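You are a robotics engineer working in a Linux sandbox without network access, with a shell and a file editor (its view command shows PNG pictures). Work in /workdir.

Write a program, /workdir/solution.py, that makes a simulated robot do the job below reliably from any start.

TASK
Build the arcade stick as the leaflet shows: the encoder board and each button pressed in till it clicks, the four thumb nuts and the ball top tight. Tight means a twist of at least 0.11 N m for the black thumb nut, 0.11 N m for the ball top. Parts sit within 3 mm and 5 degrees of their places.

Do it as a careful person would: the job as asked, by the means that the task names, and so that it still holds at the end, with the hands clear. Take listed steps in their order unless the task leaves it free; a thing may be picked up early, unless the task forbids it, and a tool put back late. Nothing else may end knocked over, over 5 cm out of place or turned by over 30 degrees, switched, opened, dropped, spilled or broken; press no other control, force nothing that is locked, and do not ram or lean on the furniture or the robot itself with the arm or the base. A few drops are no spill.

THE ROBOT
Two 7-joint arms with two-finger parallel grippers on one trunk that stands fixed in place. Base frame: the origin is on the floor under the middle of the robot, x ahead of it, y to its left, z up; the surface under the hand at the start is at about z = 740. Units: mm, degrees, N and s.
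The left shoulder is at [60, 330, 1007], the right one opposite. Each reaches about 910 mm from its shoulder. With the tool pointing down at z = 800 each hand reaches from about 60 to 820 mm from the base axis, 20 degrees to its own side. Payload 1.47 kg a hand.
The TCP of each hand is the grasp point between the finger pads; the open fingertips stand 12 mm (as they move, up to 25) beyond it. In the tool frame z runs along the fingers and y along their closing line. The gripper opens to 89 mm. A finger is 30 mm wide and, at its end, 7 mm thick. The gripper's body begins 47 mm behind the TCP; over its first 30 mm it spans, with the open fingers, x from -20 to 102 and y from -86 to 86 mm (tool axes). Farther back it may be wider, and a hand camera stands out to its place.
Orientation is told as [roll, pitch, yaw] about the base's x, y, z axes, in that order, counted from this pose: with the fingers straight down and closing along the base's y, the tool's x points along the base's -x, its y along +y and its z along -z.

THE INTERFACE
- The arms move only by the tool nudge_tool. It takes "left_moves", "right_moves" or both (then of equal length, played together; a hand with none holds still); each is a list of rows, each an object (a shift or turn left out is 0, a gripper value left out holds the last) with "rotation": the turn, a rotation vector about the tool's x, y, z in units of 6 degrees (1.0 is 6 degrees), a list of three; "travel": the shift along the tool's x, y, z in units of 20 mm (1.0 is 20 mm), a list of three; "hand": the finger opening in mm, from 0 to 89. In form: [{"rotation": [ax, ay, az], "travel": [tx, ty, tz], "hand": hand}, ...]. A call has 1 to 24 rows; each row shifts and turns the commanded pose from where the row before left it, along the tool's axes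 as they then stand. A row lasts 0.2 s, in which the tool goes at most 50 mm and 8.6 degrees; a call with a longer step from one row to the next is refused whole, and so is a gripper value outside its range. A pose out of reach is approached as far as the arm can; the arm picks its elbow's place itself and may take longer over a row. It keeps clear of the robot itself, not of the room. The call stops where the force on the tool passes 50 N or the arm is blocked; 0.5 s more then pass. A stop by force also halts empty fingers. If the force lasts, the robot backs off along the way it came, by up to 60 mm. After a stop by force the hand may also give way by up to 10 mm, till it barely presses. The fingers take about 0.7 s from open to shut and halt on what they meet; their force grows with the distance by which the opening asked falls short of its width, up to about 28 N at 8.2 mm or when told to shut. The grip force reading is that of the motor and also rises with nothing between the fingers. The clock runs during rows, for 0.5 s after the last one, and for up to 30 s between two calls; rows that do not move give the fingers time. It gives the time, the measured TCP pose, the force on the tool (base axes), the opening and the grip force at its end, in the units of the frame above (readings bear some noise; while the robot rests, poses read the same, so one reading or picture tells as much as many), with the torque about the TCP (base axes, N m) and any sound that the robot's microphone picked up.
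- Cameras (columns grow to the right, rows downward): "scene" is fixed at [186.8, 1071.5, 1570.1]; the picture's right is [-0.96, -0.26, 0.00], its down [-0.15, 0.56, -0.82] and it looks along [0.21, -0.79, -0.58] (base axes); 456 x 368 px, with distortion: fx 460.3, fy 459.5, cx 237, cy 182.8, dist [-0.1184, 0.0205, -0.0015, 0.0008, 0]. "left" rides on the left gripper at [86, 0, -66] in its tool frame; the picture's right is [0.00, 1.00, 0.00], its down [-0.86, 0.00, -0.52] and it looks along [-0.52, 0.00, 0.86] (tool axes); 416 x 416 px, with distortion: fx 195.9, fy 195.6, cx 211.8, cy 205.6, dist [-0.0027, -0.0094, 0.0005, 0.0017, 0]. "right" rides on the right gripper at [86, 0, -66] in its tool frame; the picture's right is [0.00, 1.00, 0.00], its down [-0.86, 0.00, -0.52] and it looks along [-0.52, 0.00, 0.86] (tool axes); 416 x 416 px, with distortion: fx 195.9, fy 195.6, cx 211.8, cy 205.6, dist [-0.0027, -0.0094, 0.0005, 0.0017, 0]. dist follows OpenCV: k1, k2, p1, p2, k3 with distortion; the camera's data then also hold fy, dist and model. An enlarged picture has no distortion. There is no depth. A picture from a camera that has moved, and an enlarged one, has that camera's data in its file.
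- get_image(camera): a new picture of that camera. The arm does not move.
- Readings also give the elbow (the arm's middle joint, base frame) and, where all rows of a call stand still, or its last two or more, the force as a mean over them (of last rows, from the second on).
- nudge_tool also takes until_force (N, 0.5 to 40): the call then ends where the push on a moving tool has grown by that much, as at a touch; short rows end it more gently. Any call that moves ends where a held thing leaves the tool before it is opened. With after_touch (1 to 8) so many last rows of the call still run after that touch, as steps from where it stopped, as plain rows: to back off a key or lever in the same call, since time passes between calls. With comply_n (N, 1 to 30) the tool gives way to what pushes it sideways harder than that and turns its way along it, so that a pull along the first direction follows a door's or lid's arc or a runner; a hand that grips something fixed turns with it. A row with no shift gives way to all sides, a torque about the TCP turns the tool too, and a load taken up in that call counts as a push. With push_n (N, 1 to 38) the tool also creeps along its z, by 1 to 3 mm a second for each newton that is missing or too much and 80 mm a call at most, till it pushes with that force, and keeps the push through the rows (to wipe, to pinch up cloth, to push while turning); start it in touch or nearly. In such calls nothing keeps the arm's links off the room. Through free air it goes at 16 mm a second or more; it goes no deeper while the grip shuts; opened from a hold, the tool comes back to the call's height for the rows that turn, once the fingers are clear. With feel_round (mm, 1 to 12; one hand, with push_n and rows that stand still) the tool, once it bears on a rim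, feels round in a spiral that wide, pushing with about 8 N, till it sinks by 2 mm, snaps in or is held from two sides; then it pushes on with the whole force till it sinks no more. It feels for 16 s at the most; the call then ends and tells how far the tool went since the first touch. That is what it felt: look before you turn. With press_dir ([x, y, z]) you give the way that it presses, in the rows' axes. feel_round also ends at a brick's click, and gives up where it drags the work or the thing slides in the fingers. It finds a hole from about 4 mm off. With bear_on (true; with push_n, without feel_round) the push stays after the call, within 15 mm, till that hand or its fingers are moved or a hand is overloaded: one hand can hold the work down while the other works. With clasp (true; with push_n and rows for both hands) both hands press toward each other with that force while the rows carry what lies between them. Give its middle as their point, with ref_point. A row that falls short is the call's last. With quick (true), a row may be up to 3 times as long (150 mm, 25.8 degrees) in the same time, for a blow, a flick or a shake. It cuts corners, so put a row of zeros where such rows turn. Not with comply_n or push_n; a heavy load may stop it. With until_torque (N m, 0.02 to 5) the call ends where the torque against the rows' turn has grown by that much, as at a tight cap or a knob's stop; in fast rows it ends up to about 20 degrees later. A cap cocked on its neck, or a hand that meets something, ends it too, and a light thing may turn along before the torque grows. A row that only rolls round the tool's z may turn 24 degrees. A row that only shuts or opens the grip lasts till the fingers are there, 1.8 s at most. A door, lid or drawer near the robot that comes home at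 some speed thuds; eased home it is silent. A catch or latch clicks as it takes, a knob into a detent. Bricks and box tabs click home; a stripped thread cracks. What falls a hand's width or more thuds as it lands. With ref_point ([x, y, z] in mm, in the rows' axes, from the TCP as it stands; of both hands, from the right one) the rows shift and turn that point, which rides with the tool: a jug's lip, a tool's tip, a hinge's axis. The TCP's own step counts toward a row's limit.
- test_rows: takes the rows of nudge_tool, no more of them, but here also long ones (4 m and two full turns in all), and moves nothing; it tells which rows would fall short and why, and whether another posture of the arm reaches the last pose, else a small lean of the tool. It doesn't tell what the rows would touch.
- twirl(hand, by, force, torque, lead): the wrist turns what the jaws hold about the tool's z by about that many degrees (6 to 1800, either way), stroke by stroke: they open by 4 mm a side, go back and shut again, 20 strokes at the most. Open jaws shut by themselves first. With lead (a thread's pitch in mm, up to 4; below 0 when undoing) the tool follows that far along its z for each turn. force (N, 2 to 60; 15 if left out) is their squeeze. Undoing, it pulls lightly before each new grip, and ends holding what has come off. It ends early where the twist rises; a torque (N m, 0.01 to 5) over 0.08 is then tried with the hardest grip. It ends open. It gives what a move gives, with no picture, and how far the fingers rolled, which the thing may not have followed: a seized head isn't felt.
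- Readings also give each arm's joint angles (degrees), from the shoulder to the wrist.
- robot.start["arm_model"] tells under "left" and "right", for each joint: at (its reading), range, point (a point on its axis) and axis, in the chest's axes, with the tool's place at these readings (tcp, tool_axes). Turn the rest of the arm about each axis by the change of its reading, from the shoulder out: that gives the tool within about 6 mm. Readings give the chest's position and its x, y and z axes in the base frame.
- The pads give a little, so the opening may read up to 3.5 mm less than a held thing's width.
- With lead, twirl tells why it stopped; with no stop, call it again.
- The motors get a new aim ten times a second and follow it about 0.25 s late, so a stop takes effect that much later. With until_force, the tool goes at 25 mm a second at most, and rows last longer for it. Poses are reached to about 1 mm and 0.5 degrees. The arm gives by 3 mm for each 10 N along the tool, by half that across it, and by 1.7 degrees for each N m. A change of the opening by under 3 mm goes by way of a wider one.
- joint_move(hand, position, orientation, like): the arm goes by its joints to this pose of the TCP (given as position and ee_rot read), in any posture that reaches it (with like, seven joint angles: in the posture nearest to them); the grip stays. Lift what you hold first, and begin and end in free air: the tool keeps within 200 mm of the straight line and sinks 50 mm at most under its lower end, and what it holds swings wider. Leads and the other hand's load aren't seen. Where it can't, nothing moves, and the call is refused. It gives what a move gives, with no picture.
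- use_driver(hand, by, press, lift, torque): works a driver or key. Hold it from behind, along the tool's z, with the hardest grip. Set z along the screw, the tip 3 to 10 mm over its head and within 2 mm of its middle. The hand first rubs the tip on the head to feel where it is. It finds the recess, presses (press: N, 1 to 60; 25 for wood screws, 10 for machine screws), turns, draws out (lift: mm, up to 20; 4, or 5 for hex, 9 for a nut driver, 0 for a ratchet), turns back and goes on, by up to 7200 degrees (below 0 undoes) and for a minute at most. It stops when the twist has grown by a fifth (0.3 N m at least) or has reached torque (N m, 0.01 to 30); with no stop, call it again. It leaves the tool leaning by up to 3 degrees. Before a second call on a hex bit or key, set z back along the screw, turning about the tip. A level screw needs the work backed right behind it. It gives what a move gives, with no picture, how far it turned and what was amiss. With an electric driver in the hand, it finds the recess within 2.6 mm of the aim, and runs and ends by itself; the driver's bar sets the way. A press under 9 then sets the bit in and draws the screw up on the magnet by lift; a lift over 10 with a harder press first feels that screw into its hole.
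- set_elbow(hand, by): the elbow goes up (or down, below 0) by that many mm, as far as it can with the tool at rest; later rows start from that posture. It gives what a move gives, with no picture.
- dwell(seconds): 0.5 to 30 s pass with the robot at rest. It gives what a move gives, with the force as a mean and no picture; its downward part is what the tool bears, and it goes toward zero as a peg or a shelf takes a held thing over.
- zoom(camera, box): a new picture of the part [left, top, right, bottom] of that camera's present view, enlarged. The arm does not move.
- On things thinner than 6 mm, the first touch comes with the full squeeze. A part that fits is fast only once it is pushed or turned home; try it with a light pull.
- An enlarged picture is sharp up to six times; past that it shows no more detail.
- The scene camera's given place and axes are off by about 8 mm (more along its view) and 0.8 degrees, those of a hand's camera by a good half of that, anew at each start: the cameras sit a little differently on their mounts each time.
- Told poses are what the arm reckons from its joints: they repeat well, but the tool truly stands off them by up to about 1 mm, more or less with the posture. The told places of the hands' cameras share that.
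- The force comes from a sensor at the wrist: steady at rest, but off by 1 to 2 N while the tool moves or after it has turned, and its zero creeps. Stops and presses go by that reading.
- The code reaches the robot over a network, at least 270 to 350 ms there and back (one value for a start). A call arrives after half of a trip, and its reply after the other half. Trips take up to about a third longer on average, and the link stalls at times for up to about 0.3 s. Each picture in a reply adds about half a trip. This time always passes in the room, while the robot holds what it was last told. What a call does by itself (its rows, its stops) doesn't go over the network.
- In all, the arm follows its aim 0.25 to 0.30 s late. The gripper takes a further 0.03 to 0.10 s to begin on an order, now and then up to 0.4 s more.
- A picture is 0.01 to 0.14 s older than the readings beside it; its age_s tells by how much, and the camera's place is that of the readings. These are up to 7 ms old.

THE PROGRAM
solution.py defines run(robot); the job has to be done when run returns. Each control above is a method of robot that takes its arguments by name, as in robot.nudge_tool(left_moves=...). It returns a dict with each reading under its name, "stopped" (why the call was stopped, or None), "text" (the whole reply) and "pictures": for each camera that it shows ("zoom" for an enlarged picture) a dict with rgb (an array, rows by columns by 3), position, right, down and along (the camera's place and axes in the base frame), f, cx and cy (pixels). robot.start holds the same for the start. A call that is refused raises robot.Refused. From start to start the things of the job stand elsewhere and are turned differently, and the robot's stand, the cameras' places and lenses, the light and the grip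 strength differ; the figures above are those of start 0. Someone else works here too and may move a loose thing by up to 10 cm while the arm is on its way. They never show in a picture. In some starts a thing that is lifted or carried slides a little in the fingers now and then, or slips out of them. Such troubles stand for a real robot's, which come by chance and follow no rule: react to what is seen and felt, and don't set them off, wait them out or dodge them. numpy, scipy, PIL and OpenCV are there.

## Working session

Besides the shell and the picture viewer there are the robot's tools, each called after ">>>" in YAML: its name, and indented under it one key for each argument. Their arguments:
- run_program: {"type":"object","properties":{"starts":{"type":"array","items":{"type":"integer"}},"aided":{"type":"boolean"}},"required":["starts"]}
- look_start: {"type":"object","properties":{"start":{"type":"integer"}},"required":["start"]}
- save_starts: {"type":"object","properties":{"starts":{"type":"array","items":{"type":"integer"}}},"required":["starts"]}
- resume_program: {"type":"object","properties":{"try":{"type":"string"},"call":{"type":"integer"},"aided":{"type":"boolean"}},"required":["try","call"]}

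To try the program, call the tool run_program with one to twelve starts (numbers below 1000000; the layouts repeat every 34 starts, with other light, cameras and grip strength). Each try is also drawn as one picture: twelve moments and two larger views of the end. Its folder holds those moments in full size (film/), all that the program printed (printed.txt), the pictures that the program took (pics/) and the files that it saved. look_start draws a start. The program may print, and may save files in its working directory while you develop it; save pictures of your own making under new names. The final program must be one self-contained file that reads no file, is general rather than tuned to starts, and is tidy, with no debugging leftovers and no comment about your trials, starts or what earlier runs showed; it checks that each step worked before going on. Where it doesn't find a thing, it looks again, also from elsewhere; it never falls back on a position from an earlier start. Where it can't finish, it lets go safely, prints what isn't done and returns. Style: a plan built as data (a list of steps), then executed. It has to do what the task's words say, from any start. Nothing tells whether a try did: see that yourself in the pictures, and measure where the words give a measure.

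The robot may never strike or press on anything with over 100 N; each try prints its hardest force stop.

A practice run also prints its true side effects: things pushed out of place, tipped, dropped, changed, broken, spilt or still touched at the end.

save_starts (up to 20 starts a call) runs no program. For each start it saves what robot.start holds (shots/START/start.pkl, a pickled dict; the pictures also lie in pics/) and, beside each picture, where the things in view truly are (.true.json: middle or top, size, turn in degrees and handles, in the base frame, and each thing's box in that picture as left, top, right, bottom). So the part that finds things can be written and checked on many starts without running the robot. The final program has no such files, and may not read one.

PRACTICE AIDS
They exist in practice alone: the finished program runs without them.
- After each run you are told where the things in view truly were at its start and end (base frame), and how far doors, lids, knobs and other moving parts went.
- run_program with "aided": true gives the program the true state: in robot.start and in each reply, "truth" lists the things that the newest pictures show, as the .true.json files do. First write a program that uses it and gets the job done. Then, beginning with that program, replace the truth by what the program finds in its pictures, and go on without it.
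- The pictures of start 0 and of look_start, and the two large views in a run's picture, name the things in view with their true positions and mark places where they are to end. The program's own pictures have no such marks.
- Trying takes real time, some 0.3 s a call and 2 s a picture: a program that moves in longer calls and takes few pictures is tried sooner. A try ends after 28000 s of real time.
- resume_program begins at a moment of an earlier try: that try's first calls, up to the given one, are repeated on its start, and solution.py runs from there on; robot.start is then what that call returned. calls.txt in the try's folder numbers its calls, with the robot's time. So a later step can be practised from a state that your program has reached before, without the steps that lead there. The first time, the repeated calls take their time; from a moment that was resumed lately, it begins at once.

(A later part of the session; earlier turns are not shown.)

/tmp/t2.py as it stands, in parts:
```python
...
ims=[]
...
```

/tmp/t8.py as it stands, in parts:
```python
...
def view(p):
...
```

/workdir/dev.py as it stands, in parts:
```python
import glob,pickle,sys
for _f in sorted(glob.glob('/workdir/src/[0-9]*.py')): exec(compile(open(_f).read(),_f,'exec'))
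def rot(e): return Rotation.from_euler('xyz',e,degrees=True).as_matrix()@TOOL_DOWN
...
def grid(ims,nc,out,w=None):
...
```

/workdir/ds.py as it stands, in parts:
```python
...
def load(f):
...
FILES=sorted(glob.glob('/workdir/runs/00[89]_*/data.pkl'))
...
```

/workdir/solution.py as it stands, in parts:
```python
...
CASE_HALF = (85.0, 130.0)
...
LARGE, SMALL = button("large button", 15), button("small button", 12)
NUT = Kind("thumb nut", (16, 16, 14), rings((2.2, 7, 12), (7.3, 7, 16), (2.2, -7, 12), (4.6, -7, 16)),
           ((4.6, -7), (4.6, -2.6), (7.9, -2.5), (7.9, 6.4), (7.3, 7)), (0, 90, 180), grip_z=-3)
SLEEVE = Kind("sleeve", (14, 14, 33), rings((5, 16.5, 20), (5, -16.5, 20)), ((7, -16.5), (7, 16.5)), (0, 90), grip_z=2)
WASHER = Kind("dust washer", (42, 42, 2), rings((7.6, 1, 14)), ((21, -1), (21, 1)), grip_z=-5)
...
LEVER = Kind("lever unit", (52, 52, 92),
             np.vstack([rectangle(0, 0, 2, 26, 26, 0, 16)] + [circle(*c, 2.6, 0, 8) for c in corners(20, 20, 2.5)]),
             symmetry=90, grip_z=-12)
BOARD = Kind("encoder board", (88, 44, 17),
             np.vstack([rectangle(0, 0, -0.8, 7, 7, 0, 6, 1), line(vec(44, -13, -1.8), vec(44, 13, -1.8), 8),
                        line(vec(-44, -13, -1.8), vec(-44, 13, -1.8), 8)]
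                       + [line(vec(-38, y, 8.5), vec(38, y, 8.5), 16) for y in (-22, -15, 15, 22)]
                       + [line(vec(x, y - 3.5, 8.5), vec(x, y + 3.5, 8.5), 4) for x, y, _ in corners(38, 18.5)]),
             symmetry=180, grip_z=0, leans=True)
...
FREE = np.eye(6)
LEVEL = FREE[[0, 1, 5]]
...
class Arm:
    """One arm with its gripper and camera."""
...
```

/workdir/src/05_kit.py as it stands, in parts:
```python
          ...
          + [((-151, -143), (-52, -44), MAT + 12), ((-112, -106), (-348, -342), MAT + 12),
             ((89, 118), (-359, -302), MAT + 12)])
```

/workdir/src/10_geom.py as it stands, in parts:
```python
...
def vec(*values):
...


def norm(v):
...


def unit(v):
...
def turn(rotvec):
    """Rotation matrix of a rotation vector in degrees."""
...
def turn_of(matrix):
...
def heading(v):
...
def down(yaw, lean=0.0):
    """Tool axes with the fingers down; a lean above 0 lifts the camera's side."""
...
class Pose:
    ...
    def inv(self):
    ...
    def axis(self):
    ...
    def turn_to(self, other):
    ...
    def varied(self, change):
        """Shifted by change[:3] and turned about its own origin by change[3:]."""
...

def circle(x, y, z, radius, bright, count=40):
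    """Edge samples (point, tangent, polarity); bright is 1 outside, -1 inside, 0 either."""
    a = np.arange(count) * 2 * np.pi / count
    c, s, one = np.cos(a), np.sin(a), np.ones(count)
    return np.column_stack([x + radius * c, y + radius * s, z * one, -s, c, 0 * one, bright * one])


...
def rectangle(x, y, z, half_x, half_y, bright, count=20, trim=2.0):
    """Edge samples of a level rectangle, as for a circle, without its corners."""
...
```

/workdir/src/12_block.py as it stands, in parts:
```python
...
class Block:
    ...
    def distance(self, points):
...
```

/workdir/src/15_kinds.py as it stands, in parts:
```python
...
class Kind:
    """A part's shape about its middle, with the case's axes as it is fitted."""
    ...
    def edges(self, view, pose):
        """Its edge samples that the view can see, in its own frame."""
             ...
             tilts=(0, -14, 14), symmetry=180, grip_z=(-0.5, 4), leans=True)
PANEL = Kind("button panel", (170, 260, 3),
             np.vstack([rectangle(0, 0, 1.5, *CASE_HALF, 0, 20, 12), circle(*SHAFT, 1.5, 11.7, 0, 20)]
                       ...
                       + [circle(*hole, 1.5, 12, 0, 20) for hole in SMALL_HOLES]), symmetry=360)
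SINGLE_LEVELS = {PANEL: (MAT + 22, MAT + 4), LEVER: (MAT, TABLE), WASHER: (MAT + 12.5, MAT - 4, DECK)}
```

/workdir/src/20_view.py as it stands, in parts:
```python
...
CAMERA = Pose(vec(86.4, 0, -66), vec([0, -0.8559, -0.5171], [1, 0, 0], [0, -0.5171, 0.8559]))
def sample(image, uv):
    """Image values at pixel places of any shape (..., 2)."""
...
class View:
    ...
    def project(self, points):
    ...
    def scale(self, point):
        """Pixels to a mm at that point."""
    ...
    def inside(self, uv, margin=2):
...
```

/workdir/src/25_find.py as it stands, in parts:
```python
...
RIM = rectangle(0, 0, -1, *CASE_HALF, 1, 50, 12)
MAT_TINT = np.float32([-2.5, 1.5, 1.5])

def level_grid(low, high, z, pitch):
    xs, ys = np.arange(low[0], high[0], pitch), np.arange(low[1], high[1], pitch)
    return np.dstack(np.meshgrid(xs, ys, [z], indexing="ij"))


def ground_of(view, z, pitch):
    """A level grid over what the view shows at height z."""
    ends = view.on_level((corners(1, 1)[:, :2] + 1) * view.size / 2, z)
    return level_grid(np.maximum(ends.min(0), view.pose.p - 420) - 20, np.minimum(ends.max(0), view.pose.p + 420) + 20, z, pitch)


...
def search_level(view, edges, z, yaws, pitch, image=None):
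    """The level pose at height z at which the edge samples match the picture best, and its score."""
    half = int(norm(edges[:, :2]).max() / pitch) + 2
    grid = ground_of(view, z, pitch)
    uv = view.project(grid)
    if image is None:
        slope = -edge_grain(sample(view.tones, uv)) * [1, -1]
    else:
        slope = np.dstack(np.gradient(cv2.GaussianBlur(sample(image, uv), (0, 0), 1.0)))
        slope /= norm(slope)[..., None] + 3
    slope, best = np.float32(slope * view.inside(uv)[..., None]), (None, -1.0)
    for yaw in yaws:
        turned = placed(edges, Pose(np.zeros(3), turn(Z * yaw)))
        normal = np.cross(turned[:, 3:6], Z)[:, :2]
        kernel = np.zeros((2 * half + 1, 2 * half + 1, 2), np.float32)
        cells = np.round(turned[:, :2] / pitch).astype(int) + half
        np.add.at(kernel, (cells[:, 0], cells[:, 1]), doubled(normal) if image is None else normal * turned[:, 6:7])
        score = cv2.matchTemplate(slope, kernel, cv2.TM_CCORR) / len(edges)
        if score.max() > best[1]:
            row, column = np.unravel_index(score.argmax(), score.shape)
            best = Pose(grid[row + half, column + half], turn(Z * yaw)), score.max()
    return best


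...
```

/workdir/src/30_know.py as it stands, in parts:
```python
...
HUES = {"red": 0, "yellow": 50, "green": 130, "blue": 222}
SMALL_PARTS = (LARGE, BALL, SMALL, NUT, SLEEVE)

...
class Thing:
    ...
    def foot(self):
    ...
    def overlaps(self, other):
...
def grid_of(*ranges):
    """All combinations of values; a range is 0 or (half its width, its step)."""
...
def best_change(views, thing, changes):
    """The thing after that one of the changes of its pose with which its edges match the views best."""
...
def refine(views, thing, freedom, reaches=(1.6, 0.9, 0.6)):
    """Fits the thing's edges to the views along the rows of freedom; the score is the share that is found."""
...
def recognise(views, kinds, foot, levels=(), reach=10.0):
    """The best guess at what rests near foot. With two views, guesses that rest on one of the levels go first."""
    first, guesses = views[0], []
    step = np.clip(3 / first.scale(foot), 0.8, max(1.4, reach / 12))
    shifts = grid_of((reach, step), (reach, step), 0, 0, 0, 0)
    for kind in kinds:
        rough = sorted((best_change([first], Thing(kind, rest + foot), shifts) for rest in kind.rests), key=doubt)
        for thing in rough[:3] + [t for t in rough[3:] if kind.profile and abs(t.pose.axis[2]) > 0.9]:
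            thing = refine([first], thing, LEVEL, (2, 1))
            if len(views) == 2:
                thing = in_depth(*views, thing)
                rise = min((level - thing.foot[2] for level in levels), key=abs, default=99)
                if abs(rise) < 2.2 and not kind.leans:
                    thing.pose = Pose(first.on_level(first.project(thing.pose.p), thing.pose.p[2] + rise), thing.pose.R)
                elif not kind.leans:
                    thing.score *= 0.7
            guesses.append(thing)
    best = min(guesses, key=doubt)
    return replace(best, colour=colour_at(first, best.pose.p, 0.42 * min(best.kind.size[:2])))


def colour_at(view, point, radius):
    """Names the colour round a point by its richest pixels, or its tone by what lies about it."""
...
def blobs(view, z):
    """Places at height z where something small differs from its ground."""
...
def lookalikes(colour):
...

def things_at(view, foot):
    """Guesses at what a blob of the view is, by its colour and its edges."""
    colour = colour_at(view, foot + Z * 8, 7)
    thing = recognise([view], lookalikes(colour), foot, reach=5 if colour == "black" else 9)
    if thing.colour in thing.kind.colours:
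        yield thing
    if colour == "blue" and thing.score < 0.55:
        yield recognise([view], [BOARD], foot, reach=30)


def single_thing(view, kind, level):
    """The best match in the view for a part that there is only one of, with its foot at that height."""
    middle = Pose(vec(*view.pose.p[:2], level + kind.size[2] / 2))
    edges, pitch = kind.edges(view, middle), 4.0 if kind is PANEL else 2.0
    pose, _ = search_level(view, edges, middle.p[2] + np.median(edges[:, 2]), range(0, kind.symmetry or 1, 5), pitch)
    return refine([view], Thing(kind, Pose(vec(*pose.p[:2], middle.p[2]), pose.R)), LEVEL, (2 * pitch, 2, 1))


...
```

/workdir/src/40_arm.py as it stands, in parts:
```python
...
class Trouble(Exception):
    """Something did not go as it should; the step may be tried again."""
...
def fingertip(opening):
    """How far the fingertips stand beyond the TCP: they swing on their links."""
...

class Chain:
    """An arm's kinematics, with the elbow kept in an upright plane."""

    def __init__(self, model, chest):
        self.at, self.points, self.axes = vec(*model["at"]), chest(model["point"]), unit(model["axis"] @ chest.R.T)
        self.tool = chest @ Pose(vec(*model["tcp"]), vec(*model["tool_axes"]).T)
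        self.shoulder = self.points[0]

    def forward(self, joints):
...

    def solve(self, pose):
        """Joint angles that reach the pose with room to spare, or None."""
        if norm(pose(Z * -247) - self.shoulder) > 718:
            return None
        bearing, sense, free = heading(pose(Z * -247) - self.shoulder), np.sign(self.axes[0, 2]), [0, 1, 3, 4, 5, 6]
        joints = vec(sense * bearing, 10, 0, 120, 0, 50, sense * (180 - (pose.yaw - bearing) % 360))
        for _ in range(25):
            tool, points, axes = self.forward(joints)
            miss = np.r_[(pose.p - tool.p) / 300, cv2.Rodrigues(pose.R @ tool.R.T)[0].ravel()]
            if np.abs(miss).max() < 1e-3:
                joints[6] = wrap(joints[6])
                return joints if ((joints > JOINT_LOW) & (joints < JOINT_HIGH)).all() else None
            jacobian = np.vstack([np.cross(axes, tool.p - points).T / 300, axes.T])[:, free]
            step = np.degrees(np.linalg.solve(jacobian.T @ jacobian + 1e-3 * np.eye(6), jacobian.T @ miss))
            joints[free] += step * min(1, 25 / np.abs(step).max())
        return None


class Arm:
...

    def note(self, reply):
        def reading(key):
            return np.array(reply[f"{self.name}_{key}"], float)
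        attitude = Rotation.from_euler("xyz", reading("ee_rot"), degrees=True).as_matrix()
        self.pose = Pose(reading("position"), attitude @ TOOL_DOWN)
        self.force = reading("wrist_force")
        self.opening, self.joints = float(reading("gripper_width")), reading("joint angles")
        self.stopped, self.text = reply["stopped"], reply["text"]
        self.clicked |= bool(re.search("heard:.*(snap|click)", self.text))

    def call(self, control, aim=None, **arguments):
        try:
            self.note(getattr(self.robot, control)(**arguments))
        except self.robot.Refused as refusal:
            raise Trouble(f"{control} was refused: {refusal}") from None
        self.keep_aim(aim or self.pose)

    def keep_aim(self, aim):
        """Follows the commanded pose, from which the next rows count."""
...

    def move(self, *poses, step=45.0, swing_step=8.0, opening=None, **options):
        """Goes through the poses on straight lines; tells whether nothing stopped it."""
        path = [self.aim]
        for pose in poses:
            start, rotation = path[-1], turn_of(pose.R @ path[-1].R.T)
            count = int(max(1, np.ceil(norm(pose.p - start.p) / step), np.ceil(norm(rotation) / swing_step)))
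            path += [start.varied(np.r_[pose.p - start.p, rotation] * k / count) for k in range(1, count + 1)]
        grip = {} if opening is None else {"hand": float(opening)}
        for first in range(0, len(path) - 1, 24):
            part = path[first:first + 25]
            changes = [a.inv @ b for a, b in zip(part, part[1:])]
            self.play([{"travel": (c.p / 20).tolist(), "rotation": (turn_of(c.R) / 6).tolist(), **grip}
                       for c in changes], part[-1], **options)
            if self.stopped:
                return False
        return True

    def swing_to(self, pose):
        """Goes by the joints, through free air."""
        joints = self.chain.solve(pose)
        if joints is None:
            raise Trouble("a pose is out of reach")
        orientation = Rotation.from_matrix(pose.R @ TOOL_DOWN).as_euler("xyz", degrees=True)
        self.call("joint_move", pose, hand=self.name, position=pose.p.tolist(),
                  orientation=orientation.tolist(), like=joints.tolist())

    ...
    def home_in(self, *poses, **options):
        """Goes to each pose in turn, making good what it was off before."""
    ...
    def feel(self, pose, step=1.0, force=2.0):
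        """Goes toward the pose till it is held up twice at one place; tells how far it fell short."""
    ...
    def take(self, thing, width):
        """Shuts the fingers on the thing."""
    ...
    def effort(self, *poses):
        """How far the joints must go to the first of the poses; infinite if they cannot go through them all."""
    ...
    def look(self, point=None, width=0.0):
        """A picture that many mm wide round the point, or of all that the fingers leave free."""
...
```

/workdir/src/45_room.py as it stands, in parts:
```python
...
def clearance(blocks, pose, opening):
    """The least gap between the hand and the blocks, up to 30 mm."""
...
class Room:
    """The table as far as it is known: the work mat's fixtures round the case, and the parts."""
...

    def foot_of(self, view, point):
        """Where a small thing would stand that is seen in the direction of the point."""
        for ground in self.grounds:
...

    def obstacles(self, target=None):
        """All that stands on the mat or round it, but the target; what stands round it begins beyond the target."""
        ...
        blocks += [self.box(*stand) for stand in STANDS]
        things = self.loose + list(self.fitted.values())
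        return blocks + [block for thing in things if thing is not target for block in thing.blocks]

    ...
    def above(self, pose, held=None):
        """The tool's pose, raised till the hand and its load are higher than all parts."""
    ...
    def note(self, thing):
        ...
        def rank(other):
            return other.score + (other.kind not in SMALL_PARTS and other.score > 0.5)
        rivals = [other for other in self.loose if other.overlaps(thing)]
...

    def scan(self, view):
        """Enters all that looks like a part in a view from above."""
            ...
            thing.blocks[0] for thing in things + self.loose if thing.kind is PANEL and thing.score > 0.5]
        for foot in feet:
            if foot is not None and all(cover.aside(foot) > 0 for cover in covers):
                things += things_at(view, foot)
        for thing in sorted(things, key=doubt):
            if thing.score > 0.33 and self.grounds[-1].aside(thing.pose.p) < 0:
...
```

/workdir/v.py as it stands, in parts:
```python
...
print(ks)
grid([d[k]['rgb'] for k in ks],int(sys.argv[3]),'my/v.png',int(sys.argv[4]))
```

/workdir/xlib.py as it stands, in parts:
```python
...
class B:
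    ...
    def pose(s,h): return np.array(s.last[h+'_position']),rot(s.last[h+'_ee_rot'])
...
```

View /workdir/runs/015_start7/film/11_890s.png

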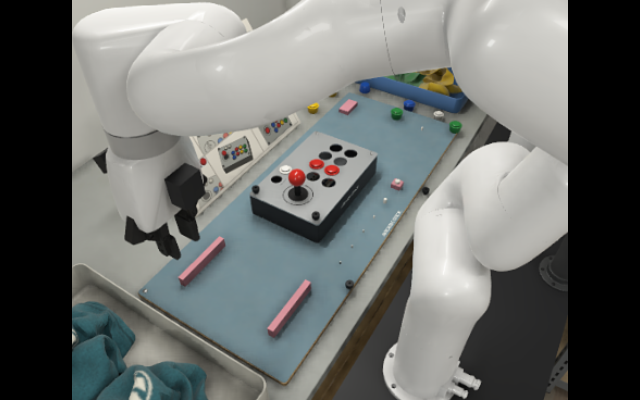

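```bash
cd /workdir && cat > sub.py <<'E'
def sub(f,a,b):
    f='/workdir/src/'+f+'.py'; s=open(f).read(); assert s.count(a)==1,(f,a,s.count(a)); open(f,'w').write(s.replace(a,b))
def between(f,a,b,new):
    f='/workdir/src/'+f+'.py'; s=open(f).read(); i=s.index(a); j=s.index(b,i+1) if b else len(s); open(f,'w').write(s[:i]+new+s[j:])
E
python3 - <<'E'
from sub import *
sub('05_kit','''             ((89, 118), (-359, -302), MAT + 12)])''','''             ((89, 118), (-359, -302), MAT + 12), ((-159, -135), (-122, -98), MAT + 12),
             ((71, 87), (222, 358), MAT + 22), ((-137, -121), (222, 358), MAT + 22)])''')
sub('25_find','def ground_of(view, z, pitch):','def ground_of(view, z, pitch, border=20):')
sub('25_find','''    return level_grid(np.maximum(ends.min(0), view.pose.p - 420) - 20, np.minimum(ends.max(0), view.pose.p + 420) + 20, z, pitch)''','''    low, high = np.maximum(ends.min(0), view.pose.p - 420) - border, np.minimum(ends.max(0), view.pose.p + 420) + border
    return np.dstack(np.meshgrid(np.arange(low[0], high[0], pitch), np.arange(low[1], high[1], pitch), [z], indexing="ij"))''')
between('25_find','def level_grid','def ground_of','')
sub('25_find','grid = ground_of(view, z, pitch)','grid = ground_of(view, z, pitch, half * pitch)')
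between('30_know','def things_at','def single_thing','''def stands_out(view, thing):
    """How far the thing differs from its ground on all sides, and that ground is plain: 0 to 1."""
    middle, ways = view.project(thing.pose.p), circle(0, 0, 0, 1, 0, 24)[:, :2]
    rim = view.project(thing.hull) - middle
    rim = rim[(rim @ ways.T).argmax(0)]
    inner, outer = sample(view.tones, middle + 0.75 * rim), sample(view.tones, middle + rim + 6 * ways * view.scale(thing.pose.p))
    plain = (norm(outer[:, None] - outer) < 30).mean(1).max()
    return np.minimum(norm(inner - outer) / 25, 1).mean(), plain


def things_at(view, foot, with_board):
    """Guesses at what a blob of the view is, by its colour and its edges."""
    colour = colour_at(view, foot + Z * 8, 7)
    thing = recognise([view], lookalikes(colour), foot, reach=5 if colour == "black" else 9)
    thing.f = stands_out(view, thing); thing.v = view
    if thing.colour in thing.kind.colours:
        yield thing
    if with_board and (colour != "blue" or thing.score < 0.55) and colour_at(view, foot + Z * 8, 16) == "blue":
        yield recognise([view], [BOARD], foot, reach=30)


''')
sub('45_room','things += things_at(view, foot)','things += things_at(view, foot, not self.fitted)')
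E
cat >> /tmp/t2.py <<'E'
    for t in keep:
        if t.kind in (NUT,SLEEVE) and t.score>.4:
            ims.append((any(norm(t.pose.p-q['centre'])<14 and q['name'][-3:] in('nut','eve') for q in d['truth']),t.score,*t.f))
a=np.array(ims); print(a[a[:,0]==1][:,1:].T); b=a[a[:,0]==0]; print(len(b)); print(b[np.argsort(-b[:,1]*b[:,2]*(1+b[:,3]))[:25],1:].T)
E
sed -i "s/; print('case'.*//; s/^    print('   ',' '.join(K.name.*/    print('   ',[[int(t.score*100) for t in keep if t.kind is K] for K in (BOARD,PANEL)])/" /tmp/t2.py
export OMP_NUM_THREADS=1 OPENBLAS_NUM_THREADS=1; python3 /tmp/t2.py 8
```

```text
28 18 miss [('shaft sleeve', [220.0, 70.0, 747.0]), ('black thumb nut', [387.0, 286.0, 758.0])]
    [[59], [77]]
t7 26 miss []
    [[62], [79]]
10 26 miss []
    [[59], [81]]
15 26 miss [('encoder board', [606.0, -230.0, 748.0])]
    [[], [59]]
18 29 miss []
    [[59], [73]]
21 24 miss [('encoder board', [342.0, -220.0, 759.0])]
    [[], [74]]
24 29 miss []
    [[55], [79]]
26 29 miss []
    [[49], [74]]
[[0.73 0.71 0.65 0.59 0.88 0.84 0.73 0.72 0.5  0.81 0.79 0.78 0.72 0.69 0.82 0.69 0.69 0.61 0.51 0.79 0.76 0.74 0.71 0.56 0.73 0.66 0.65 0.62 0.58 0.79 0.76 0.68 0.65
  0.62 0.85 0.77 0.77 0.75 0.74]
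 [1.   1.   0.94 1.   1.   1.   1.   1.   1.   0.95 0.94 1.   1.   1.   1.   0.87 0.96 1.   1.   0.99 1.   1.   1.   0.97 0.97 1.   1.   1.   1.   1.   1.   1.   1.
  1.   1.   1.   0.8  1.   1.  ]
 [1.   1.   0.88 1.   0.88 0.96 1.   0.92 1.   0.79 0.67 0.83 0.96 1.   1.   1.   1.   0.88 1.   1.   1.   1.   0.79 0.58 0.5  0.88 1.   1.   1.   0.96 0.88 0.96 1.
  0.96 0.92 0.92 1.   1.   0.58]]
290
[[0.55 0.56 0.52 0.58 0.5  0.51 0.53 0.51 0.54 0.5  0.47 0.51 0.47 0.53 0.53 0.63 0.49 0.63 0.52 0.5  0.55 0.5  0.44 0.51 0.61]
 [0.93 1.   1.   0.95 0.98 0.98 0.89 0.9  1.   0.97 1.   0.97 1.   0.86 0.99 0.97 0.93 0.93 0.88 0.86 0.87 0.94 0.96 1.   0.88]
 [0.96 0.79 0.88 0.75 0.96 0.88 0.96 0.96 0.67 0.83 0.92 0.83 0.92 0.96 0.71 0.46 0.92 0.46 0.88 1.   0.79 0.79 1.   0.67 0.58]]
```

```bash
cd /workdir && python3 - <<'E'
from sub import *
sub('30_know','return np.minimum(norm(inner - outer) / 25, 1).mean(), plain','return np.minimum(norm(inner - outer) / 25, 1).mean() ** 2 * (1 + plain) / 2')
sub('30_know','''    thing.f = stands_out(view, thing); thing.v = view
''','''    thing.score *= stands_out(view, thing) if thing.kind in (NUT, SLEEVE) else 1
    thing.v = view
''')
E
cat > /tmp/t2.py <<'E'
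from ds import *
import time
ims=[]
def crop(v,p,txt,n=64):
    im=cv2.resize(cv2.getRectSubPix(v.rgb,(n,n),tuple(v.project(p))),(120,120)); cv2.putText(im,txt,(2,12),0,.45,(255,0,255)); ims.append(im)
for f in FILES[:int(sys.argv[1])]:
    d,V=load(f); c=d['left_case']; t0=time.time(); room=Room(c,[])
    for k,v in V.items():
        if 'sur' in k: room.scan(v)
    keep=sorted(room.loose,key=doubt)
    for t in d['truth']:
        if not any(norm(o.pose.p-t['centre'])<14 and o.kind.name.split()[-1] in t['name'] for o in keep):
            for k,v in V.items():
                if 'sur' in k and v.inside(v.project(vec(*t['centre']))):
                    crop(v,vec(*t['centre']),'miss',110); print(t['name'],[((p-t['centre']).round(),colour_at(v,p,7),colour_at(v,p,16)) for p in blobs(v,759) if norm(p-t['centre'])<40],[(o.kind.name,round(o.score,2)) for o in keep if norm(o.pose.p-t['centre'])<30])
    fs=[t for t in keep if t.kind in (NUT,SLEEVE) and not any(norm(t.pose.p-q['centre'])<14 and q['name'][-3:] in('nut','eve') for q in d['truth'])]
    print(len(fs),end=' ')
    for t in fs[:3]: crop(t.v,t.pose.p,f'{t.kind.name[:3]} {t.score:.2f}')
grid(ims,11,'my/v.png')
E
export OMP_NUM_THREADS=1 OPENBLAS_NUM_THREADS=1; python3 /tmp/t2.py 8 | sed 's/array//g; s/np.float64//g'
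```

```text
shaft sleeve [(([-31.,   6.,  12.]), 'black', 'black'), (([13., -2., 12.]), 'black', 'gray')] [('thumb nut', (0.54))]
black thumb nut [(([-2.,  9.,  1.]), 'black', 'black')] []
3 4 6 encoder board [(([-4.,  5., 11.]), 'blue', 'blue'), (([-20., -31.,  11.]), 'white', 'blue'), (([-20., -13.,  11.]), 'gray', 'gray'), (([-20.,   5.,  11.]), 'gray', 'gray'), (([-20.,  25.,  11.]), 'gray', 'gray'), (([  4., -35.,  11.]), 'blue', 'blue'), (([ 16., -15.,  11.]), 'gray', 'gray'), (([20., 23., 11.]), 'gray', 'gray')] [('large button', (0.6)), ('thumb nut', (0.38))]
7 4 encoder board [(([ -7., -18.,   0.]), 'gray', 'gray'), (([ 5., 12.,  0.]), 'gray', 'gray'), (([-31., -10.,   0.]), 'gray', 'gray'), (([-9., 24.,  0.]), 'gray', 'gray'), (([-1., -0.,  0.]), 'black', 'gray'), (([  9., -28.,   0.]), 'gray', 'gray'), (([29.,  6.,  0.]), 'gray', 'gray')] [('shaft sleeve', (0.44)), ('shaft sleeve', (0.43)), ('thumb nut', (0.38))]
13 7 6 
```

View /workdir/my/v.png

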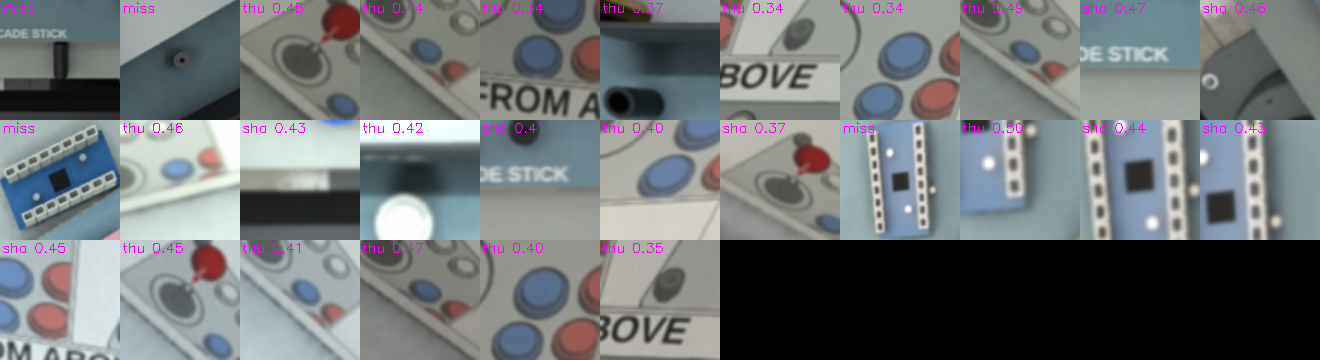

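```bash
cd /workdir && python3 - <<'E'
from sub import *
between('30_know','def things_at','def single_thing','''def small_thing(view, foot):
    """A guess at what a blob of the view is, by its colour and its edges."""
    thing = recognise([view], lookalikes(colour_at(view, foot + Z * 8, 7)), foot, reach=9)
    if thing.kind in (NUT, SLEEVE):
        thing.score *= stands_out(view, thing)
    thing.score *= thing.colour in thing.kind.colours
    thing.v = view
    return thing


def crowds(places, count=3):
    """The middles of the densest groups of places."""
    for _ in range(count):
        near = norm(places[:, None] - places) < 38
        if not near.size or near.sum(1).max() < 3:
            return
        group = near[near.sum(1).argmax()]
        yield places[group].mean(0)
        places = places[~group]


''')
between('45_room','        for foot in feet:','        for thing in sorted','''        feet = [foot for foot in feet if foot is not None and all(cover.aside(foot) > 0 for cover in covers)]
        things += [small_thing(view, foot) for foot in feet]
        if not self.fitted:
            things += [recognise([view], [BOARD], foot - Z * 3, reach=26) for foot in crowds(np.reshape(feet, (-1, 3)))]
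''')
sub('45_room','other.score > 0.5)','other.score > 0.45)')
sub('15_kinds','SINGLE_LEVELS = {PANEL: (MAT + 22, MAT + 4), LEVER: (MAT, TABLE), WASHER: (MAT + 12.5, MAT - 4, DECK)}','''SINGLE_LEVELS = {PANEL: (MAT + 22, MAT + 4), LEVER: (MAT, TABLE), BOARD: (MAT + 3,), WASHER: (MAT + 12.5, MAT - 4, DECK)}''')
sub('15_kinds','PANEL = Kind','''OUTLINE = Kind("case", (170, 260, 0), rectangle(0, 0, 0, *CASE_HALF, 0, 40, 12), symmetry=180)
LEVER_SEAT = Kind("lever's seat", (60, 60, 0), rectangle(*SHAFT, -33, 30, 30, 0), symmetry=360)
PANEL = Kind''')
E
cat > src/50_grasp.py <<'E'


# ---------------------------------------------------------------- grasps

PAD = 15.7          # half the width of a finger
HAND_GAP = 1.2      # what each of two hands leaves free beside a part's waist


@dataclass(eq=False)
class Grasp:
    pose: Pose
    width: float
    cost: float
    opening: float = 0.0
    gap: float = 0.0


def holds(thing):
    """The ways to hold the thing: cost, tool axes, the point between the fingertips, and which end is held."""
    kind, pose = thing.kind, thing.pose
    if abs(pose.axis[2]) < 0.6:
        # One end of a lying part is left sticking out at the back of the hand, for the other hand to take.
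        for end, depth, shift in itertools.product((-1, 1), (6, 4.5, 3), (0, 6) if kind is SLEEVE else (0,)):
            along = pose.axis * end
            closing = unit(np.cross(along, Z))
            axes = np.column_stack([along, closing, np.cross(along, closing)])
            yield 1.5 * (end + 1) + 6 - depth + shift / 3, axes, pose(Z * kind.waist) + axes @ [PAD + HAND_GAP + shift, 0, depth], end
        return
    for yaw, aside in itertools.product(range(90, 450, kind.symmetry or 15), (0, 6, -6, 11, -11)):
        cost = 0 if aside == 0 else 3 + abs(aside) / 5
        if pose.axis[2] < 0:
            axes = pose.R @ turn(Z * yaw)
            yield cost, axes, pose(Z * (kind.waist - HAND_GAP)) + axes[:, 0] * aside, -1
            continue
        for (rise, z), lean in itertools.product(enumerate(np.linspace(*kind.grip_z, 3)), (0, 10, -10, 20, -20)):
            axes = pose.R @ down(yaw, lean)
            yield cost + 1.2 * rise + abs(lean) / 4, axes, pose(Z * z) + axes[:, 0] * aside, 1


def best_grasp(arm, thing, blocks, failed):
    """The grasp that is plainest and keeps clearest of the blocks, unlike those that failed; None if out of reach."""
    grasps, best = [], None
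    for cost, axes, tips, end in holds(thing):
        width = thing.kind.width(end)
        grasps += [Grasp(Pose(tips - axes[:, 2] * fingertip(width), axes), width, cost + extra, width + play)
                   for play, extra in ((11, 0), (7, 1), (4, 2.5))]
    for grasp in sorted(grasps, key=lambda g: g.cost):
        if best and grasp.cost >= best.cost:
            break
        if not arm.chain.within_reach(grasp.pose):
            continue
        grasp.gap = clearance(blocks, grasp.pose, grasp.opening)
        grasp.cost += max(0, 3.5 - grasp.gap) ** 2 / 2
        grasp.cost += 5 * sum(norm(pose.p - grasp.pose.p) < 15 and abs(pose.R[:, 1] @ grasp.pose.R[:, 1]) > 0.85
                              for pose in failed)
        if best is None or grasp.cost < best.cost:
            grasp.cost += arm.effort(grasp.pose + Z * 110, grasp.pose) / 200
            if grasp.cost < (best.cost if best else np.inf):
                best = grasp
    return best


def hook(side, roll, along, yaw):
    """The tool's pose in the panel's frame, and its opening, with a long edge caught between its slanted fingers."""
    opening = (3.7 + 7 * np.cos(np.radians(roll))) / np.sin(np.radians(roll))
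    axes = turn(Y * side * roll) @ down(yaw)
    lower_pad = vec(0, np.sign(axes[0, 1]) * side * opening / 2, fingertip(opening) - 7)
    return Pose(vec(side * CASE_HALF[0], along, -1.5) - axes @ lower_pad, axes), opening


class Clasp:
    """Both hands on the panel's long edges, each gap mm outside its edge."""
    OPEN, SHUT = 5.0, -3.0
    BALANCE = 4.5       # where the panel's weight acts, along its y

    def __init__(self, arms, panel, route, blocks):
        """Chooses how to hook on so that the hands keep clear and can follow the route."""
        self.arms, self.panel, self.gap, options = arms, panel, self.OPEN, []
        for shift in (0, 8, -8):
            hooks = [self.best_hook(arm, self.BALANCE + shift, route, blocks) for arm in arms]
            options.append((sum(grasp.cost for grasp in hooks) + abs(shift) / 4, hooks))
        self.hooks = dict(zip(arms, min(options, key=lambda option: option[0])[1]))

    def best_hook(self, arm, along, route, blocks):
        side, grasps = np.sign(self.panel.R[1, 0] + 0.5 * self.panel.R[0, 0]) * arm.side, []
        for roll, yaw in itertools.product((22, 26, 18, 30), (90, 270)):
            pose, opening = hook(side, roll, along, yaw)
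            if arm.effort(*(place @ pose for place in route)) < np.inf:
                gap = clearance(blocks, self.panel @ (pose + X * side * self.OPEN), opening)
                grasps.append(Grasp(pose, 0, abs(roll - 22) / 4 + max(0, 3.5 - gap) ** 2, opening, gap))
        if not grasps:
            raise Trouble("the panel's way is out of reach")
        return min(grasps, key=lambda grasp: grasp.cost)

    def tool(self, arm, panel=None, gap=None):
        pose = self.hooks[arm].pose
        return (panel or self.panel) @ (pose + X * np.sign(pose.p[0]) * (self.gap if gap is None else gap))

    def move(self, panel, gap, step, **options):
        """Takes both hands along with the panel's pose; tells whether nothing stopped them."""
        path = between(self.panel, panel, step, 2.5, int(abs(gap - self.gap)))
        gaps = np.linspace(self.gap, gap, len(path) + 1)[1:]
        for first in range(0, len(path), 24):
            part = list(zip(path, gaps))[first:first + 24]
            ways = {arm: [self.tool(arm, *state) for state in part] for arm in self.arms}
            rows = {f"{arm.name}_moves": rows_of([arm.aim] + way) for arm, way in ways.items()}
            reply = self.arms[0].call("nudge_tool", **rows, **options)
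            for arm, way in ways.items():
                arm.note(reply)
                arm.keep_aim(way[-1])
            self.panel, self.gap = part[-1]
            if reply["stopped"]:
                self.panel += Z * np.mean([arm.pose.p[2] - way[-1].p[2] for arm, way in ways.items()])
                return False
        return True

    def go(self, panel, gap, step):
        if not self.move(panel, gap, step):
            raise Trouble(f"the hands were stopped with the panel: {self.arms[0].stopped}")

    def sight(self, panel):
        """The panel as both cameras see it near that pose."""
        views = [arm.look(panel(Y * 50 * np.sign(self.hooks[arm].pose.R[1, 0])), 220) for arm in self.arms]
        return refine(views, Thing(PANEL, panel), FREE, (6, 3, 1.6, 0.9))
E
python3 - <<'E'
import sys; sys.path.insert(0,'/workdir')
from sub import *
sub('10_geom','def circle(','''def between(start, end, step, turn_step, least=1):
    """Evenly spaced poses after start, up to end."""
    change = np.r_[end.p - start.p, turn_of(end.R @ start.R.T)]
    count = int(np.ceil(max(1, least, norm(change[:3]) / step, norm(change[3:]) / turn_step)))
    return [start.varied(change * k / count) for k in range(1, count + 1)]


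def circle(''')
between('40_arm','    def move(self','    def swing_to','''    def move(self, *poses, step=45.0, opening=None, **options):
        """Goes through the poses on straight lines; tells whether nothing stopped it."""
        path = [self.aim]
        for pose in poses:
            path += between(path[-1], pose, step, 8.0)
        grip = {} if opening is None else {"hand": float(opening)}
        for first in range(0, len(path) - 1, 24):
            part = path[first:first + 25]
            self.play([row | grip for row in rows_of(part)], part[-1], **options)
            if self.stopped:
                return False
        return True

''')
sub('40_arm','class Chain:','''def rows_of(path):
    changes = [a.inv @ b for a, b in zip(path, path[1:])]
    return [{"travel": (change.p / 20).tolist(), "rotation": (turn_of(change.R) / 6).tolist()} for change in changes]


class Chain:''')
sub('40_arm','''            self.note(getattr(self.robot, control)(**arguments))
''','''            reply = getattr(self.robot, control)(**arguments)
''')
sub('40_arm','''        self.keep_aim(aim or self.pose)
''','''        self.note(reply)
        self.keep_aim(aim or self.pose)
        return reply
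''')
sub('40_arm','''    def solve(self, pose):''','''    def within_reach(self, pose):
        wrist = pose(Z * -247) - self.shoulder
        return norm(wrist) < 718 and norm(wrist[:2]) > 200

    def solve(self, pose):''')
sub('40_arm','if norm(pose(Z * -247) - self.shoulder) > 718:','if not self.within_reach(pose):')
E
cat > src/60_finder.py <<'E'


# ---------------------------------------------------------------- looking about

RIM_HEIGHT = 740 - TABLE
SURVEY = [(x, y, 350) for x, y in ((115, -335), (-120, -335), (-120, -55), (-120, 235), (115, 235), (115, -55))]
SEARCH = [(x, y, 290) for y in (-400, -200, 0, 200, 370) for x in (-170, 0, 190)]


class Finder:
    """Moves the hands' cameras about and keeps the model of the room up to date."""

    def __init__(self, robot):
        self.arms = Arm(robot, "left"), Arm(robot, "right")
        self.room = None

    def other(self, arm):
        return self.arms[arm is self.arms[0]]

    def by_reach(self, *places):
        """The arms in the order in which they suit the first place, and the others if they can."""
        def strain(arm):
            strains = [abs(norm((place - arm.chain.shoulder)[:2]) - 460) for place in places]
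            return max(strains[0], min(max(strains), 240) + strains[0] / 1000)
        return sorted(self.arms, key=strain)

    def use(self, arm):
        """Gives that arm the table to itself."""
        self.park(self.other(arm))
        return arm

    def park(self, arm):
        if not arm.parked:
            pose = Pose(arm.chain.shoulder + [250 - 50 * arm.side, 205 * arm.side + 65, 100], down(180))
            if self.room:
                self.travel(arm, pose)
            if not self.room or abs(arm.joints[2]) > 15:
                arm.swing_to(pose)
            arm.parked = True

    def rise(self, arm):
        arm.go(self.room.above(arm.aim, arm.held), step=20)

    def travel(self, arm, pose, target=None, opening=None):
        """Goes over everything on the table to the pose, or to the first place above it that is as high."""
        blocks, step = self.room.blocks(target), 30 if arm.held else 44
        start, end = (self.room.above(place, arm.held) for place in (arm.aim, pose))
        for height in (0, 50, 110):
            lowest = min(start.p[2], end.p[2]) + height
            first, last = (place + Z * max(0, lowest - place.p[2]) for place in (start, end))
            way = arm.way(first, last, step)
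            if way and all(clearance(blocks, place, 60) > 0 for place in way[1:-1:2]):
                break
        arm.go(first, step=20)
        if way:
            arm.go(*way, opening=opening)
        if norm(arm.pose.p - last.p) > 5 or arm.pose.turn_to(last) > 2:
            arm.go(arm.aim + Z * 50 * bool(way), opening=opening)
            arm.swing_to(last + Z * 50 * bool(way))
        arm.go(end, step=20, opening=opening)
        if opening is not None and abs(arm.opening - opening) > 1:
            arm.grip(opening)

    def view_from(self, arm, point, height, slant=0, leans=(13, 0, 26, -12), yaws=range(0, 360, 30), target=None):
        """Brings the camera that high over the point and slant aside; tells whether the arm can."""
        blocks, options = self.room.obstacles(target), []
        for (rank, lean), yaw in itertools.product(enumerate(leans), yaws):
            axes, eye = down(yaw, lean), point + turn(Z * yaw) @ [-slant, 0, height]
            pose = Pose(eye - axes @ CAMERA.p, axes)
            pose = self.room.above(pose)
            sight = np.linspace(point + Z * 2, eye, 40)[:20]
            hidden = slant > 0 and any(block.distance(sight).min() < 4 for block in blocks if block.aside(point) < 90)
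            options.append((150 * rank + 500 * hidden + pose.turn_to(arm.pose), pose))
        fits = (pose for _, pose in sorted(options, key=lambda option: option[0])
                if clearance(blocks, pose, 80) > 6 and arm.effort(pose) < np.inf)
        pose = next(fits, None)
        if pose:
            self.travel(arm, pose, target, opening=80)
        return bool(pose)

    def find_case(self):
        """Finds the case in a wide view, and at which end the lever's seat is."""
        for arm, (x, y) in itertools.product(self.arms, ((460, 90), (400, 300), (520, -100))):
            axes = down(180, 13)
            self.use(arm).swing_to(Pose(vec(x, arm.side * y, RIM_HEIGHT + 315) - axes @ CAMERA.p, axes))
            view = arm.look(None, 0.5)
            case, score = search_level(view, RIM, RIM_HEIGHT, range(-90, 90, 3), 3.0, view.rgb @ MAT_TINT)
            if score > 0.6:
                view, shifts = arm.look(case.p, 300), grid_of((6, 1), (6, 1), 0, 0, 0, 0)
                ends = [Thing(LEVER_SEAT, case.varied(vec(0, 0, 0, 0, 0, yaw))) for yaw in (0, 180)]
                return max(ends, key=lambda end: best_change([view], end, shifts).score).pose
        raise Trouble("the case is not to be seen")

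    def calibrate(self, arm):
        """Finds how the camera sits on the hand from views of the case's rim, and feels that rim's height."""
        case, views, biases = self.room.case, [], []
        bearing = heading(case.p - arm.chain.shoulder)
        arm.mount, arm.camera_bias = np.zeros(7), np.zeros(6)
        for yaw, lean, slant in ((180, 13, 0), (120, 30, -30), (45, 13, 0), (240, 0, 30), (315, 13, 0)):
            if any(self.view_from(self.use(arm), case.p, 260, slant, (lean, lean + 10, lean - 10), [bearing + turned])
                   for turned in (yaw, (yaw + 180) / 2)):
                views.append(arm.look(case.p, 340))
                biases.append(views[-1].tool.p - arm.pose.p)
        if len(views) < 3:
            raise Trouble("the case cannot be seen from enough sides")
        arm.mount, case, share = calibrate(views, case)
        if share < 0.5:
            raise Trouble("the views of the case do not agree")
        bias = np.mean(biases, axis=0)
        rim = self.probe(arm, case([2 - CASE_HALF[0], 30 * arm.side, 0]) - bias, 8)
        if abs(rim) > 5:
            raise Trouble("the case's rim is not where it was seen")
        arm.camera_bias[:3] = bias - Z * rim
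        return case + -arm.camera_bias[:3]

    def probe(self, arm, point, span):
        """Feels with shut fingers how far above the point the first thing is, within span."""
        poses = sorted((Pose(point + Z * fingertip(0), down(yaw)) for yaw in arm.aim.yaw + np.arange(0, 360, 45)),
                       key=arm.pose.turn_to)
        pose = next((pose for pose in poses if arm.effort(pose) < np.inf), poses[0])
        self.travel(arm, pose + Z * span, opening=0)
        arm.home_in(pose + Z * (span + 8), pose + Z * span, step=15)
        return arm.feel(pose + Z * -span) - span

    def watch_case(self, arm):
        """Follows the case, which may have been shifted."""
        room = self.room
        if self.view_from(self.use(arm), room.case.p, 260):
            rise = Z * (DECK if room.closed else -1)
            seen = refine([arm.look(room.case.p, 340)], Thing(OUTLINE, room.case + rise), LEVEL, (4, 2, 1))
            if seen.score < 0.55:
                view = arm.look(None, 0.5)
                pose, _ = search_level(view, OUTLINE.marks, seen.pose.p[2], room.case.yaw + np.arange(-45, 46, 3), 3.0)
                seen = refine([arm.look(pose.p, 340)], Thing(OUTLINE, pose), LEVEL, (6, 3, 2, 1))
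            if seen.score > 0.55:
                room.move_case(seen.pose + -rise)

    def scan(self, x, y, height):
        point = self.room.mat([x, y, MAT])
        for arm, yaws in itertools.product(self.by_reach(point + Y * 60), (range(0, 360, 90), range(0, 360, 30))):
            if self.view_from(self.use(arm), point, height, leans=(13, 4, 22), yaws=yaws):
                return self.room.scan(arm.look())
        return None

    def inspect(self, arm, guess):
        """What two close views show in the place of the guess, or None."""
        kind, room = guess.kind, self.room
        kinds = [kind] if kind not in SMALL_PARTS else list(dict.fromkeys([kind] + lookalikes(guess.colour)))
        width, height = max(110, 1.2 * max(kind.size) + 40), 300 if kind is PANEL else 215
        if not self.view_from(self.use(arm), guess.foot, height, target=guess):
            return None
        top = arm.look(guess.pose.p, width)
        if kind is PANEL:
            thing = single_thing(top, kind, guess.foot[2])
        else:
            thing = recognise([top], kinds, guess.foot, reach=16)
        if thing.score < 0.3 or not self.view_from(arm, thing.foot, height - 10, 135, (0, 12, -12), target=guess):
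            return None
        views = [top, arm.look(thing.pose.p, width)]
        if kind is PANEL:
            thing = refine(views, thing, FREE, (8, 4, 2, 1))
        else:
            thing = recognise(views, kinds, thing.foot, room.levels(thing.foot), reach=8)
        return thing if thing.score > 0.35 and thing.colour in (thing.kind.colours or [thing.colour]) else None

    def confirm(self, guess, *places):
        """Replaces a guess at a loose part by what is really there, seen by the arm that suits the places."""
        thing = self.inspect(self.by_reach(guess.pose.p, *places)[0], guess)
        self.room.forget(guess)
        if thing is None or self.room.is_fitted(thing):
            return None
        self.room.forget(thing)
        thing.score += 1
        self.room.loose.append(thing)
        return thing

    def find(self, kind, colour, *places):
        """Such a loose part, freshly seen. Where none is known, it looks over the table again."""
        def wanted(thing):
            return thing.kind is kind and colour in ("", thing.colour)

        def promise(thing):
            alike = thing.score < 1 and thing.kind in SMALL_PARTS and thing.colour in ([colour] if colour else kind.colours)
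            return thing.score if wanted(thing) else 0.85 * thing.score * alike

        last = self.room.mat.inv(max(self.room.loose, key=promise).pose.p if self.room.loose else self.room.case.p)
        nearby = sorted(SEARCH, key=lambda viewpoint: norm(viewpoint[:2] - last[:2]))
        for count, viewpoint in enumerate([None] + nearby + SURVEY):
            if viewpoint:
                self.scan(*viewpoint)
            least = 0.45 if count < len(nearby) else 0.2
            while guess := max((thing for thing in self.room.loose if promise(thing) > least), key=promise, default=None):
                thing = self.confirm(guess, *places)
                if thing and wanted(thing):
                    return thing
        raise Trouble(f"no {colour} {kind.name} is to be found".replace("  ", " "))
E
python3 - <<'E'
import sys; sys.path.insert(0,'/workdir')
from sub import *
between('45_room','    def note(self','    def scan','''    def move_case(self, case):
        for thing in self.fitted.values():
            thing.pose = case @ self.case.inv @ thing.pose
        self.case = case

    def is_fitted(self, thing):
        return any(norm((thing.pose.p - other.pose.p)[:2]) < (other.kind.size[0] / 2 if other.kind.profile else 10)
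                   for other in self.fitted.values() if other.kind is thing.kind or other.kind in (NUT, LARGE, SMALL))

    def note(self, thing):
        """Enters a guess at a loose part, unless a better one is in its place."""
        def rank(other):
            return other.score + 0.4 * (other.kind not in SMALL_PARTS and other.score > 0.45)
        rivals = [other for other in self.loose if other.overlaps(thing)]
        if all(rank(thing) > rank(other) for other in rivals) and not self.is_fitted(thing):
            self.loose = [other for other in self.loose if other not in rivals] + [thing]

    def forget(self, thing):
        self.loose = [other for other in self.loose if norm((other.pose.p - thing.pose.p)[:2]) > 12]

''')
sub('45_room','    def foot_of','''    def levels(self, point):
        """The heights at which something may rest near the point."""
        return [block.pose.p[2] for block in self.grounds + [self.box(*stand) for stand in STANDS] if block.aside(point) < 10]

    def foot_of''')
sub('45_room','things = self.loose + list','things = [thing for thing in self.loose if thing.score > 0.48] + list')
E
cd /workdir; export OMP_NUM_THREADS=1 OPENBLAS_NUM_THREADS=1; sed -i "s/    print(len(fs),end=' ')/    print(len(fs),round(time.time()-t0),[[int(t.score*100) for t in keep if t.kind is K] for K in (BOARD,PANEL,LEVER,WASHER)])/" /tmp/t2.py;  python3 /tmp/t2.py 8 | sed 's/array//g; s/np.float64//g'
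```

```text
black thumb nut [(([-2.,  9.,  1.]), 'black', 'black')] []
3 25 [[46, 36], [77], [76, 50], [78]]
5 30 [[70, 37], [79], [78, 53, 36], [82, 33]]
6 28 [[58, 38], [81], [77, 62], [79]]
8 26 [[71, 37, 34], [59], [82, 52], [81, 51]]
5 30 [[69, 36, 36, 34], [73], [79, 51], [76, 35]]
6 27 [[58, 38, 34], [74], [74, 48], [83, 35]]
encoder board [(([-2.,  4.,  4.]), 'black', 'blue'), (([-38.,   8.,   4.]), 'blue', 'blue'), (([-26., -12.,   4.]), 'gray', 'gray'), (([-20.,  22.,   4.]), 'white', 'gray'), (([ 28., -12.,   4.]), 'blue', 'blue')] []
large button [(([ 1.,  1., -5.]), 'yellow', 'yellow'), (([ -7., -11.,  -5.]), 'yellow', 'yellow')] [('dust washer', (0.46))]
large button [(([-1., 20., -5.]), 'gray', 'gray'), (([-9.,  6., -5.]), 'yellow', 'yellow')] [('dust washer', (0.46))]
large button [(([-1., -2., -5.]), 'yellow', 'yellow')] [('dust washer', (0.46))]
7 24 [[35, 35], [79], [59, 49], [82, 46]]
5 23 [[46], [74], [74, 58], [77]]
```

```bash
cd /workdir && python3 - <<'E'
from sub import *
between('45_room','    def note(self','    def scan','''    def note(self, thing):
        """Enters a guess at a loose part, unless a better one of its class is in its place."""
        kinds = SMALL_PARTS if thing.kind in SMALL_PARTS else [thing.kind]
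        rivals = [other for other in self.loose if other.kind in kinds and other.overlaps(thing)]
        if all(thing.score > other.score for other in rivals) and not self.is_fitted(thing):
            self.loose = [other for other in self.loose if other not in rivals] + [thing]

    def settle(self, thing):
        """Enters a part that is known for sure, in the stead of all guesses that it rules out."""
        def ruled_out(other):
            if other.kind is thing.kind and thing.kind not in SMALL_PARTS:
                return True
            if other.score >= SURE:
                return norm(other.pose.p - thing.pose.p) < 10
            return other.overlaps(thing) and (other.kind in SMALL_PARTS or other.score < 0.55)
        thing.score = SURE
        self.loose = [other for other in self.loose if not ruled_out(other)] + [thing]

    def forget(self, thing):
        self.loose = [other for other in self.loose if other is not thing]

''')
sub('30_know','SMALL_PARTS = (','SURE = 1.0          # the score of a part that has been seen closely\nSMALL_PARTS = (')
sub('30_know','thing = refine([first], thing, LEVEL, (2, 1))','thing = refine([first], thing, FREE if kind.leans and len(views) == 1 else LEVEL, (2, 1))')
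sub('60_finder','''        self.room.forget(thing)
        thing.score += 1
        self.room.loose.append(thing)
''','''        self.room.settle(thing)
''')
sub('60_finder','thing.score < 1 and','thing.score < SURE and')
E
cat > /tmp/t9.py <<'E'
from ds import *
d,V=load(FILES[0]); room=Room(d['left_case'],[]); c=vec(387,286,758)
for k,v in V.items():
    if 'sur' in k and v.inside(v.project(c)):
        for p in blobs(v,759):
            if norm(p-c)<30:
                f=room.foot_of(v,p); t=recognise([v],[NUT,SLEEVE],f,reach=9); print(k,f,t.kind.name,t.pose.p,t.pose.axis,t.score,t.colour,stands_out(v,t))
                t=refine([v],Thing(NUT,Pose(c)),LEVEL,(2,1)); print(t.pose.p,t.score,stands_out(v,t))
E
export OMP_NUM_THREADS=1 OPENBLAS_NUM_THREADS=1; python3 /tmp/t9.py;  python3 /tmp/t2.py 8 | sed 's/array//g; s/np.float64//g'
```

```text
left_sur2 [384.67 295.17 751.  ] thumb nut [386.88 285.59 758.  ] [0. 0. 1.] 0.6060373957871408 gray 0.43491360545158386
[386.91 285.55 758.  ] 0.5675916720119274 0.4297386109828949
black thumb nut [(([-2.,  9.,  1.]), 'black', 'black')] []
5 26 [[46, 39, 33, 33, 33], [77], [76, 50], [78]]
6 21 [[71, 39, 37, 35, 34, 33], [79], [78, 53, 36], [82, 33]]
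9 22 [[64, 40, 38, 38, 38], [81], [77, 62], [79, 38, 34]]
10 28 [[74, 39, 38, 34, 33], [59], [82, 52], [81, 51, 40]]
6 26 [[70, 41, 38, 36, 34, 33], [73], [79, 51], [76, 41, 36, 35]]
14 30 [[63, 38, 38, 37, 36, 34, 33], [74], [74, 48], [83, 35, 33]]
encoder board [(([-2.,  4.,  4.]), 'black', 'blue'), (([-38.,   8.,   4.]), 'blue', 'blue'), (([-26., -12.,   4.]), 'gray', 'gray'), (([-20.,  22.,   4.]), 'white', 'gray'), (([ 28., -12.,   4.]), 'blue', 'blue')] []
8 28 [[38, 37, 35, 35, 33], [79], [59, 49], [82, 46, 38]]
5 22 [[50, 41, 36, 34, 33], [74], [74, 58, 34], [77, 38]]
```

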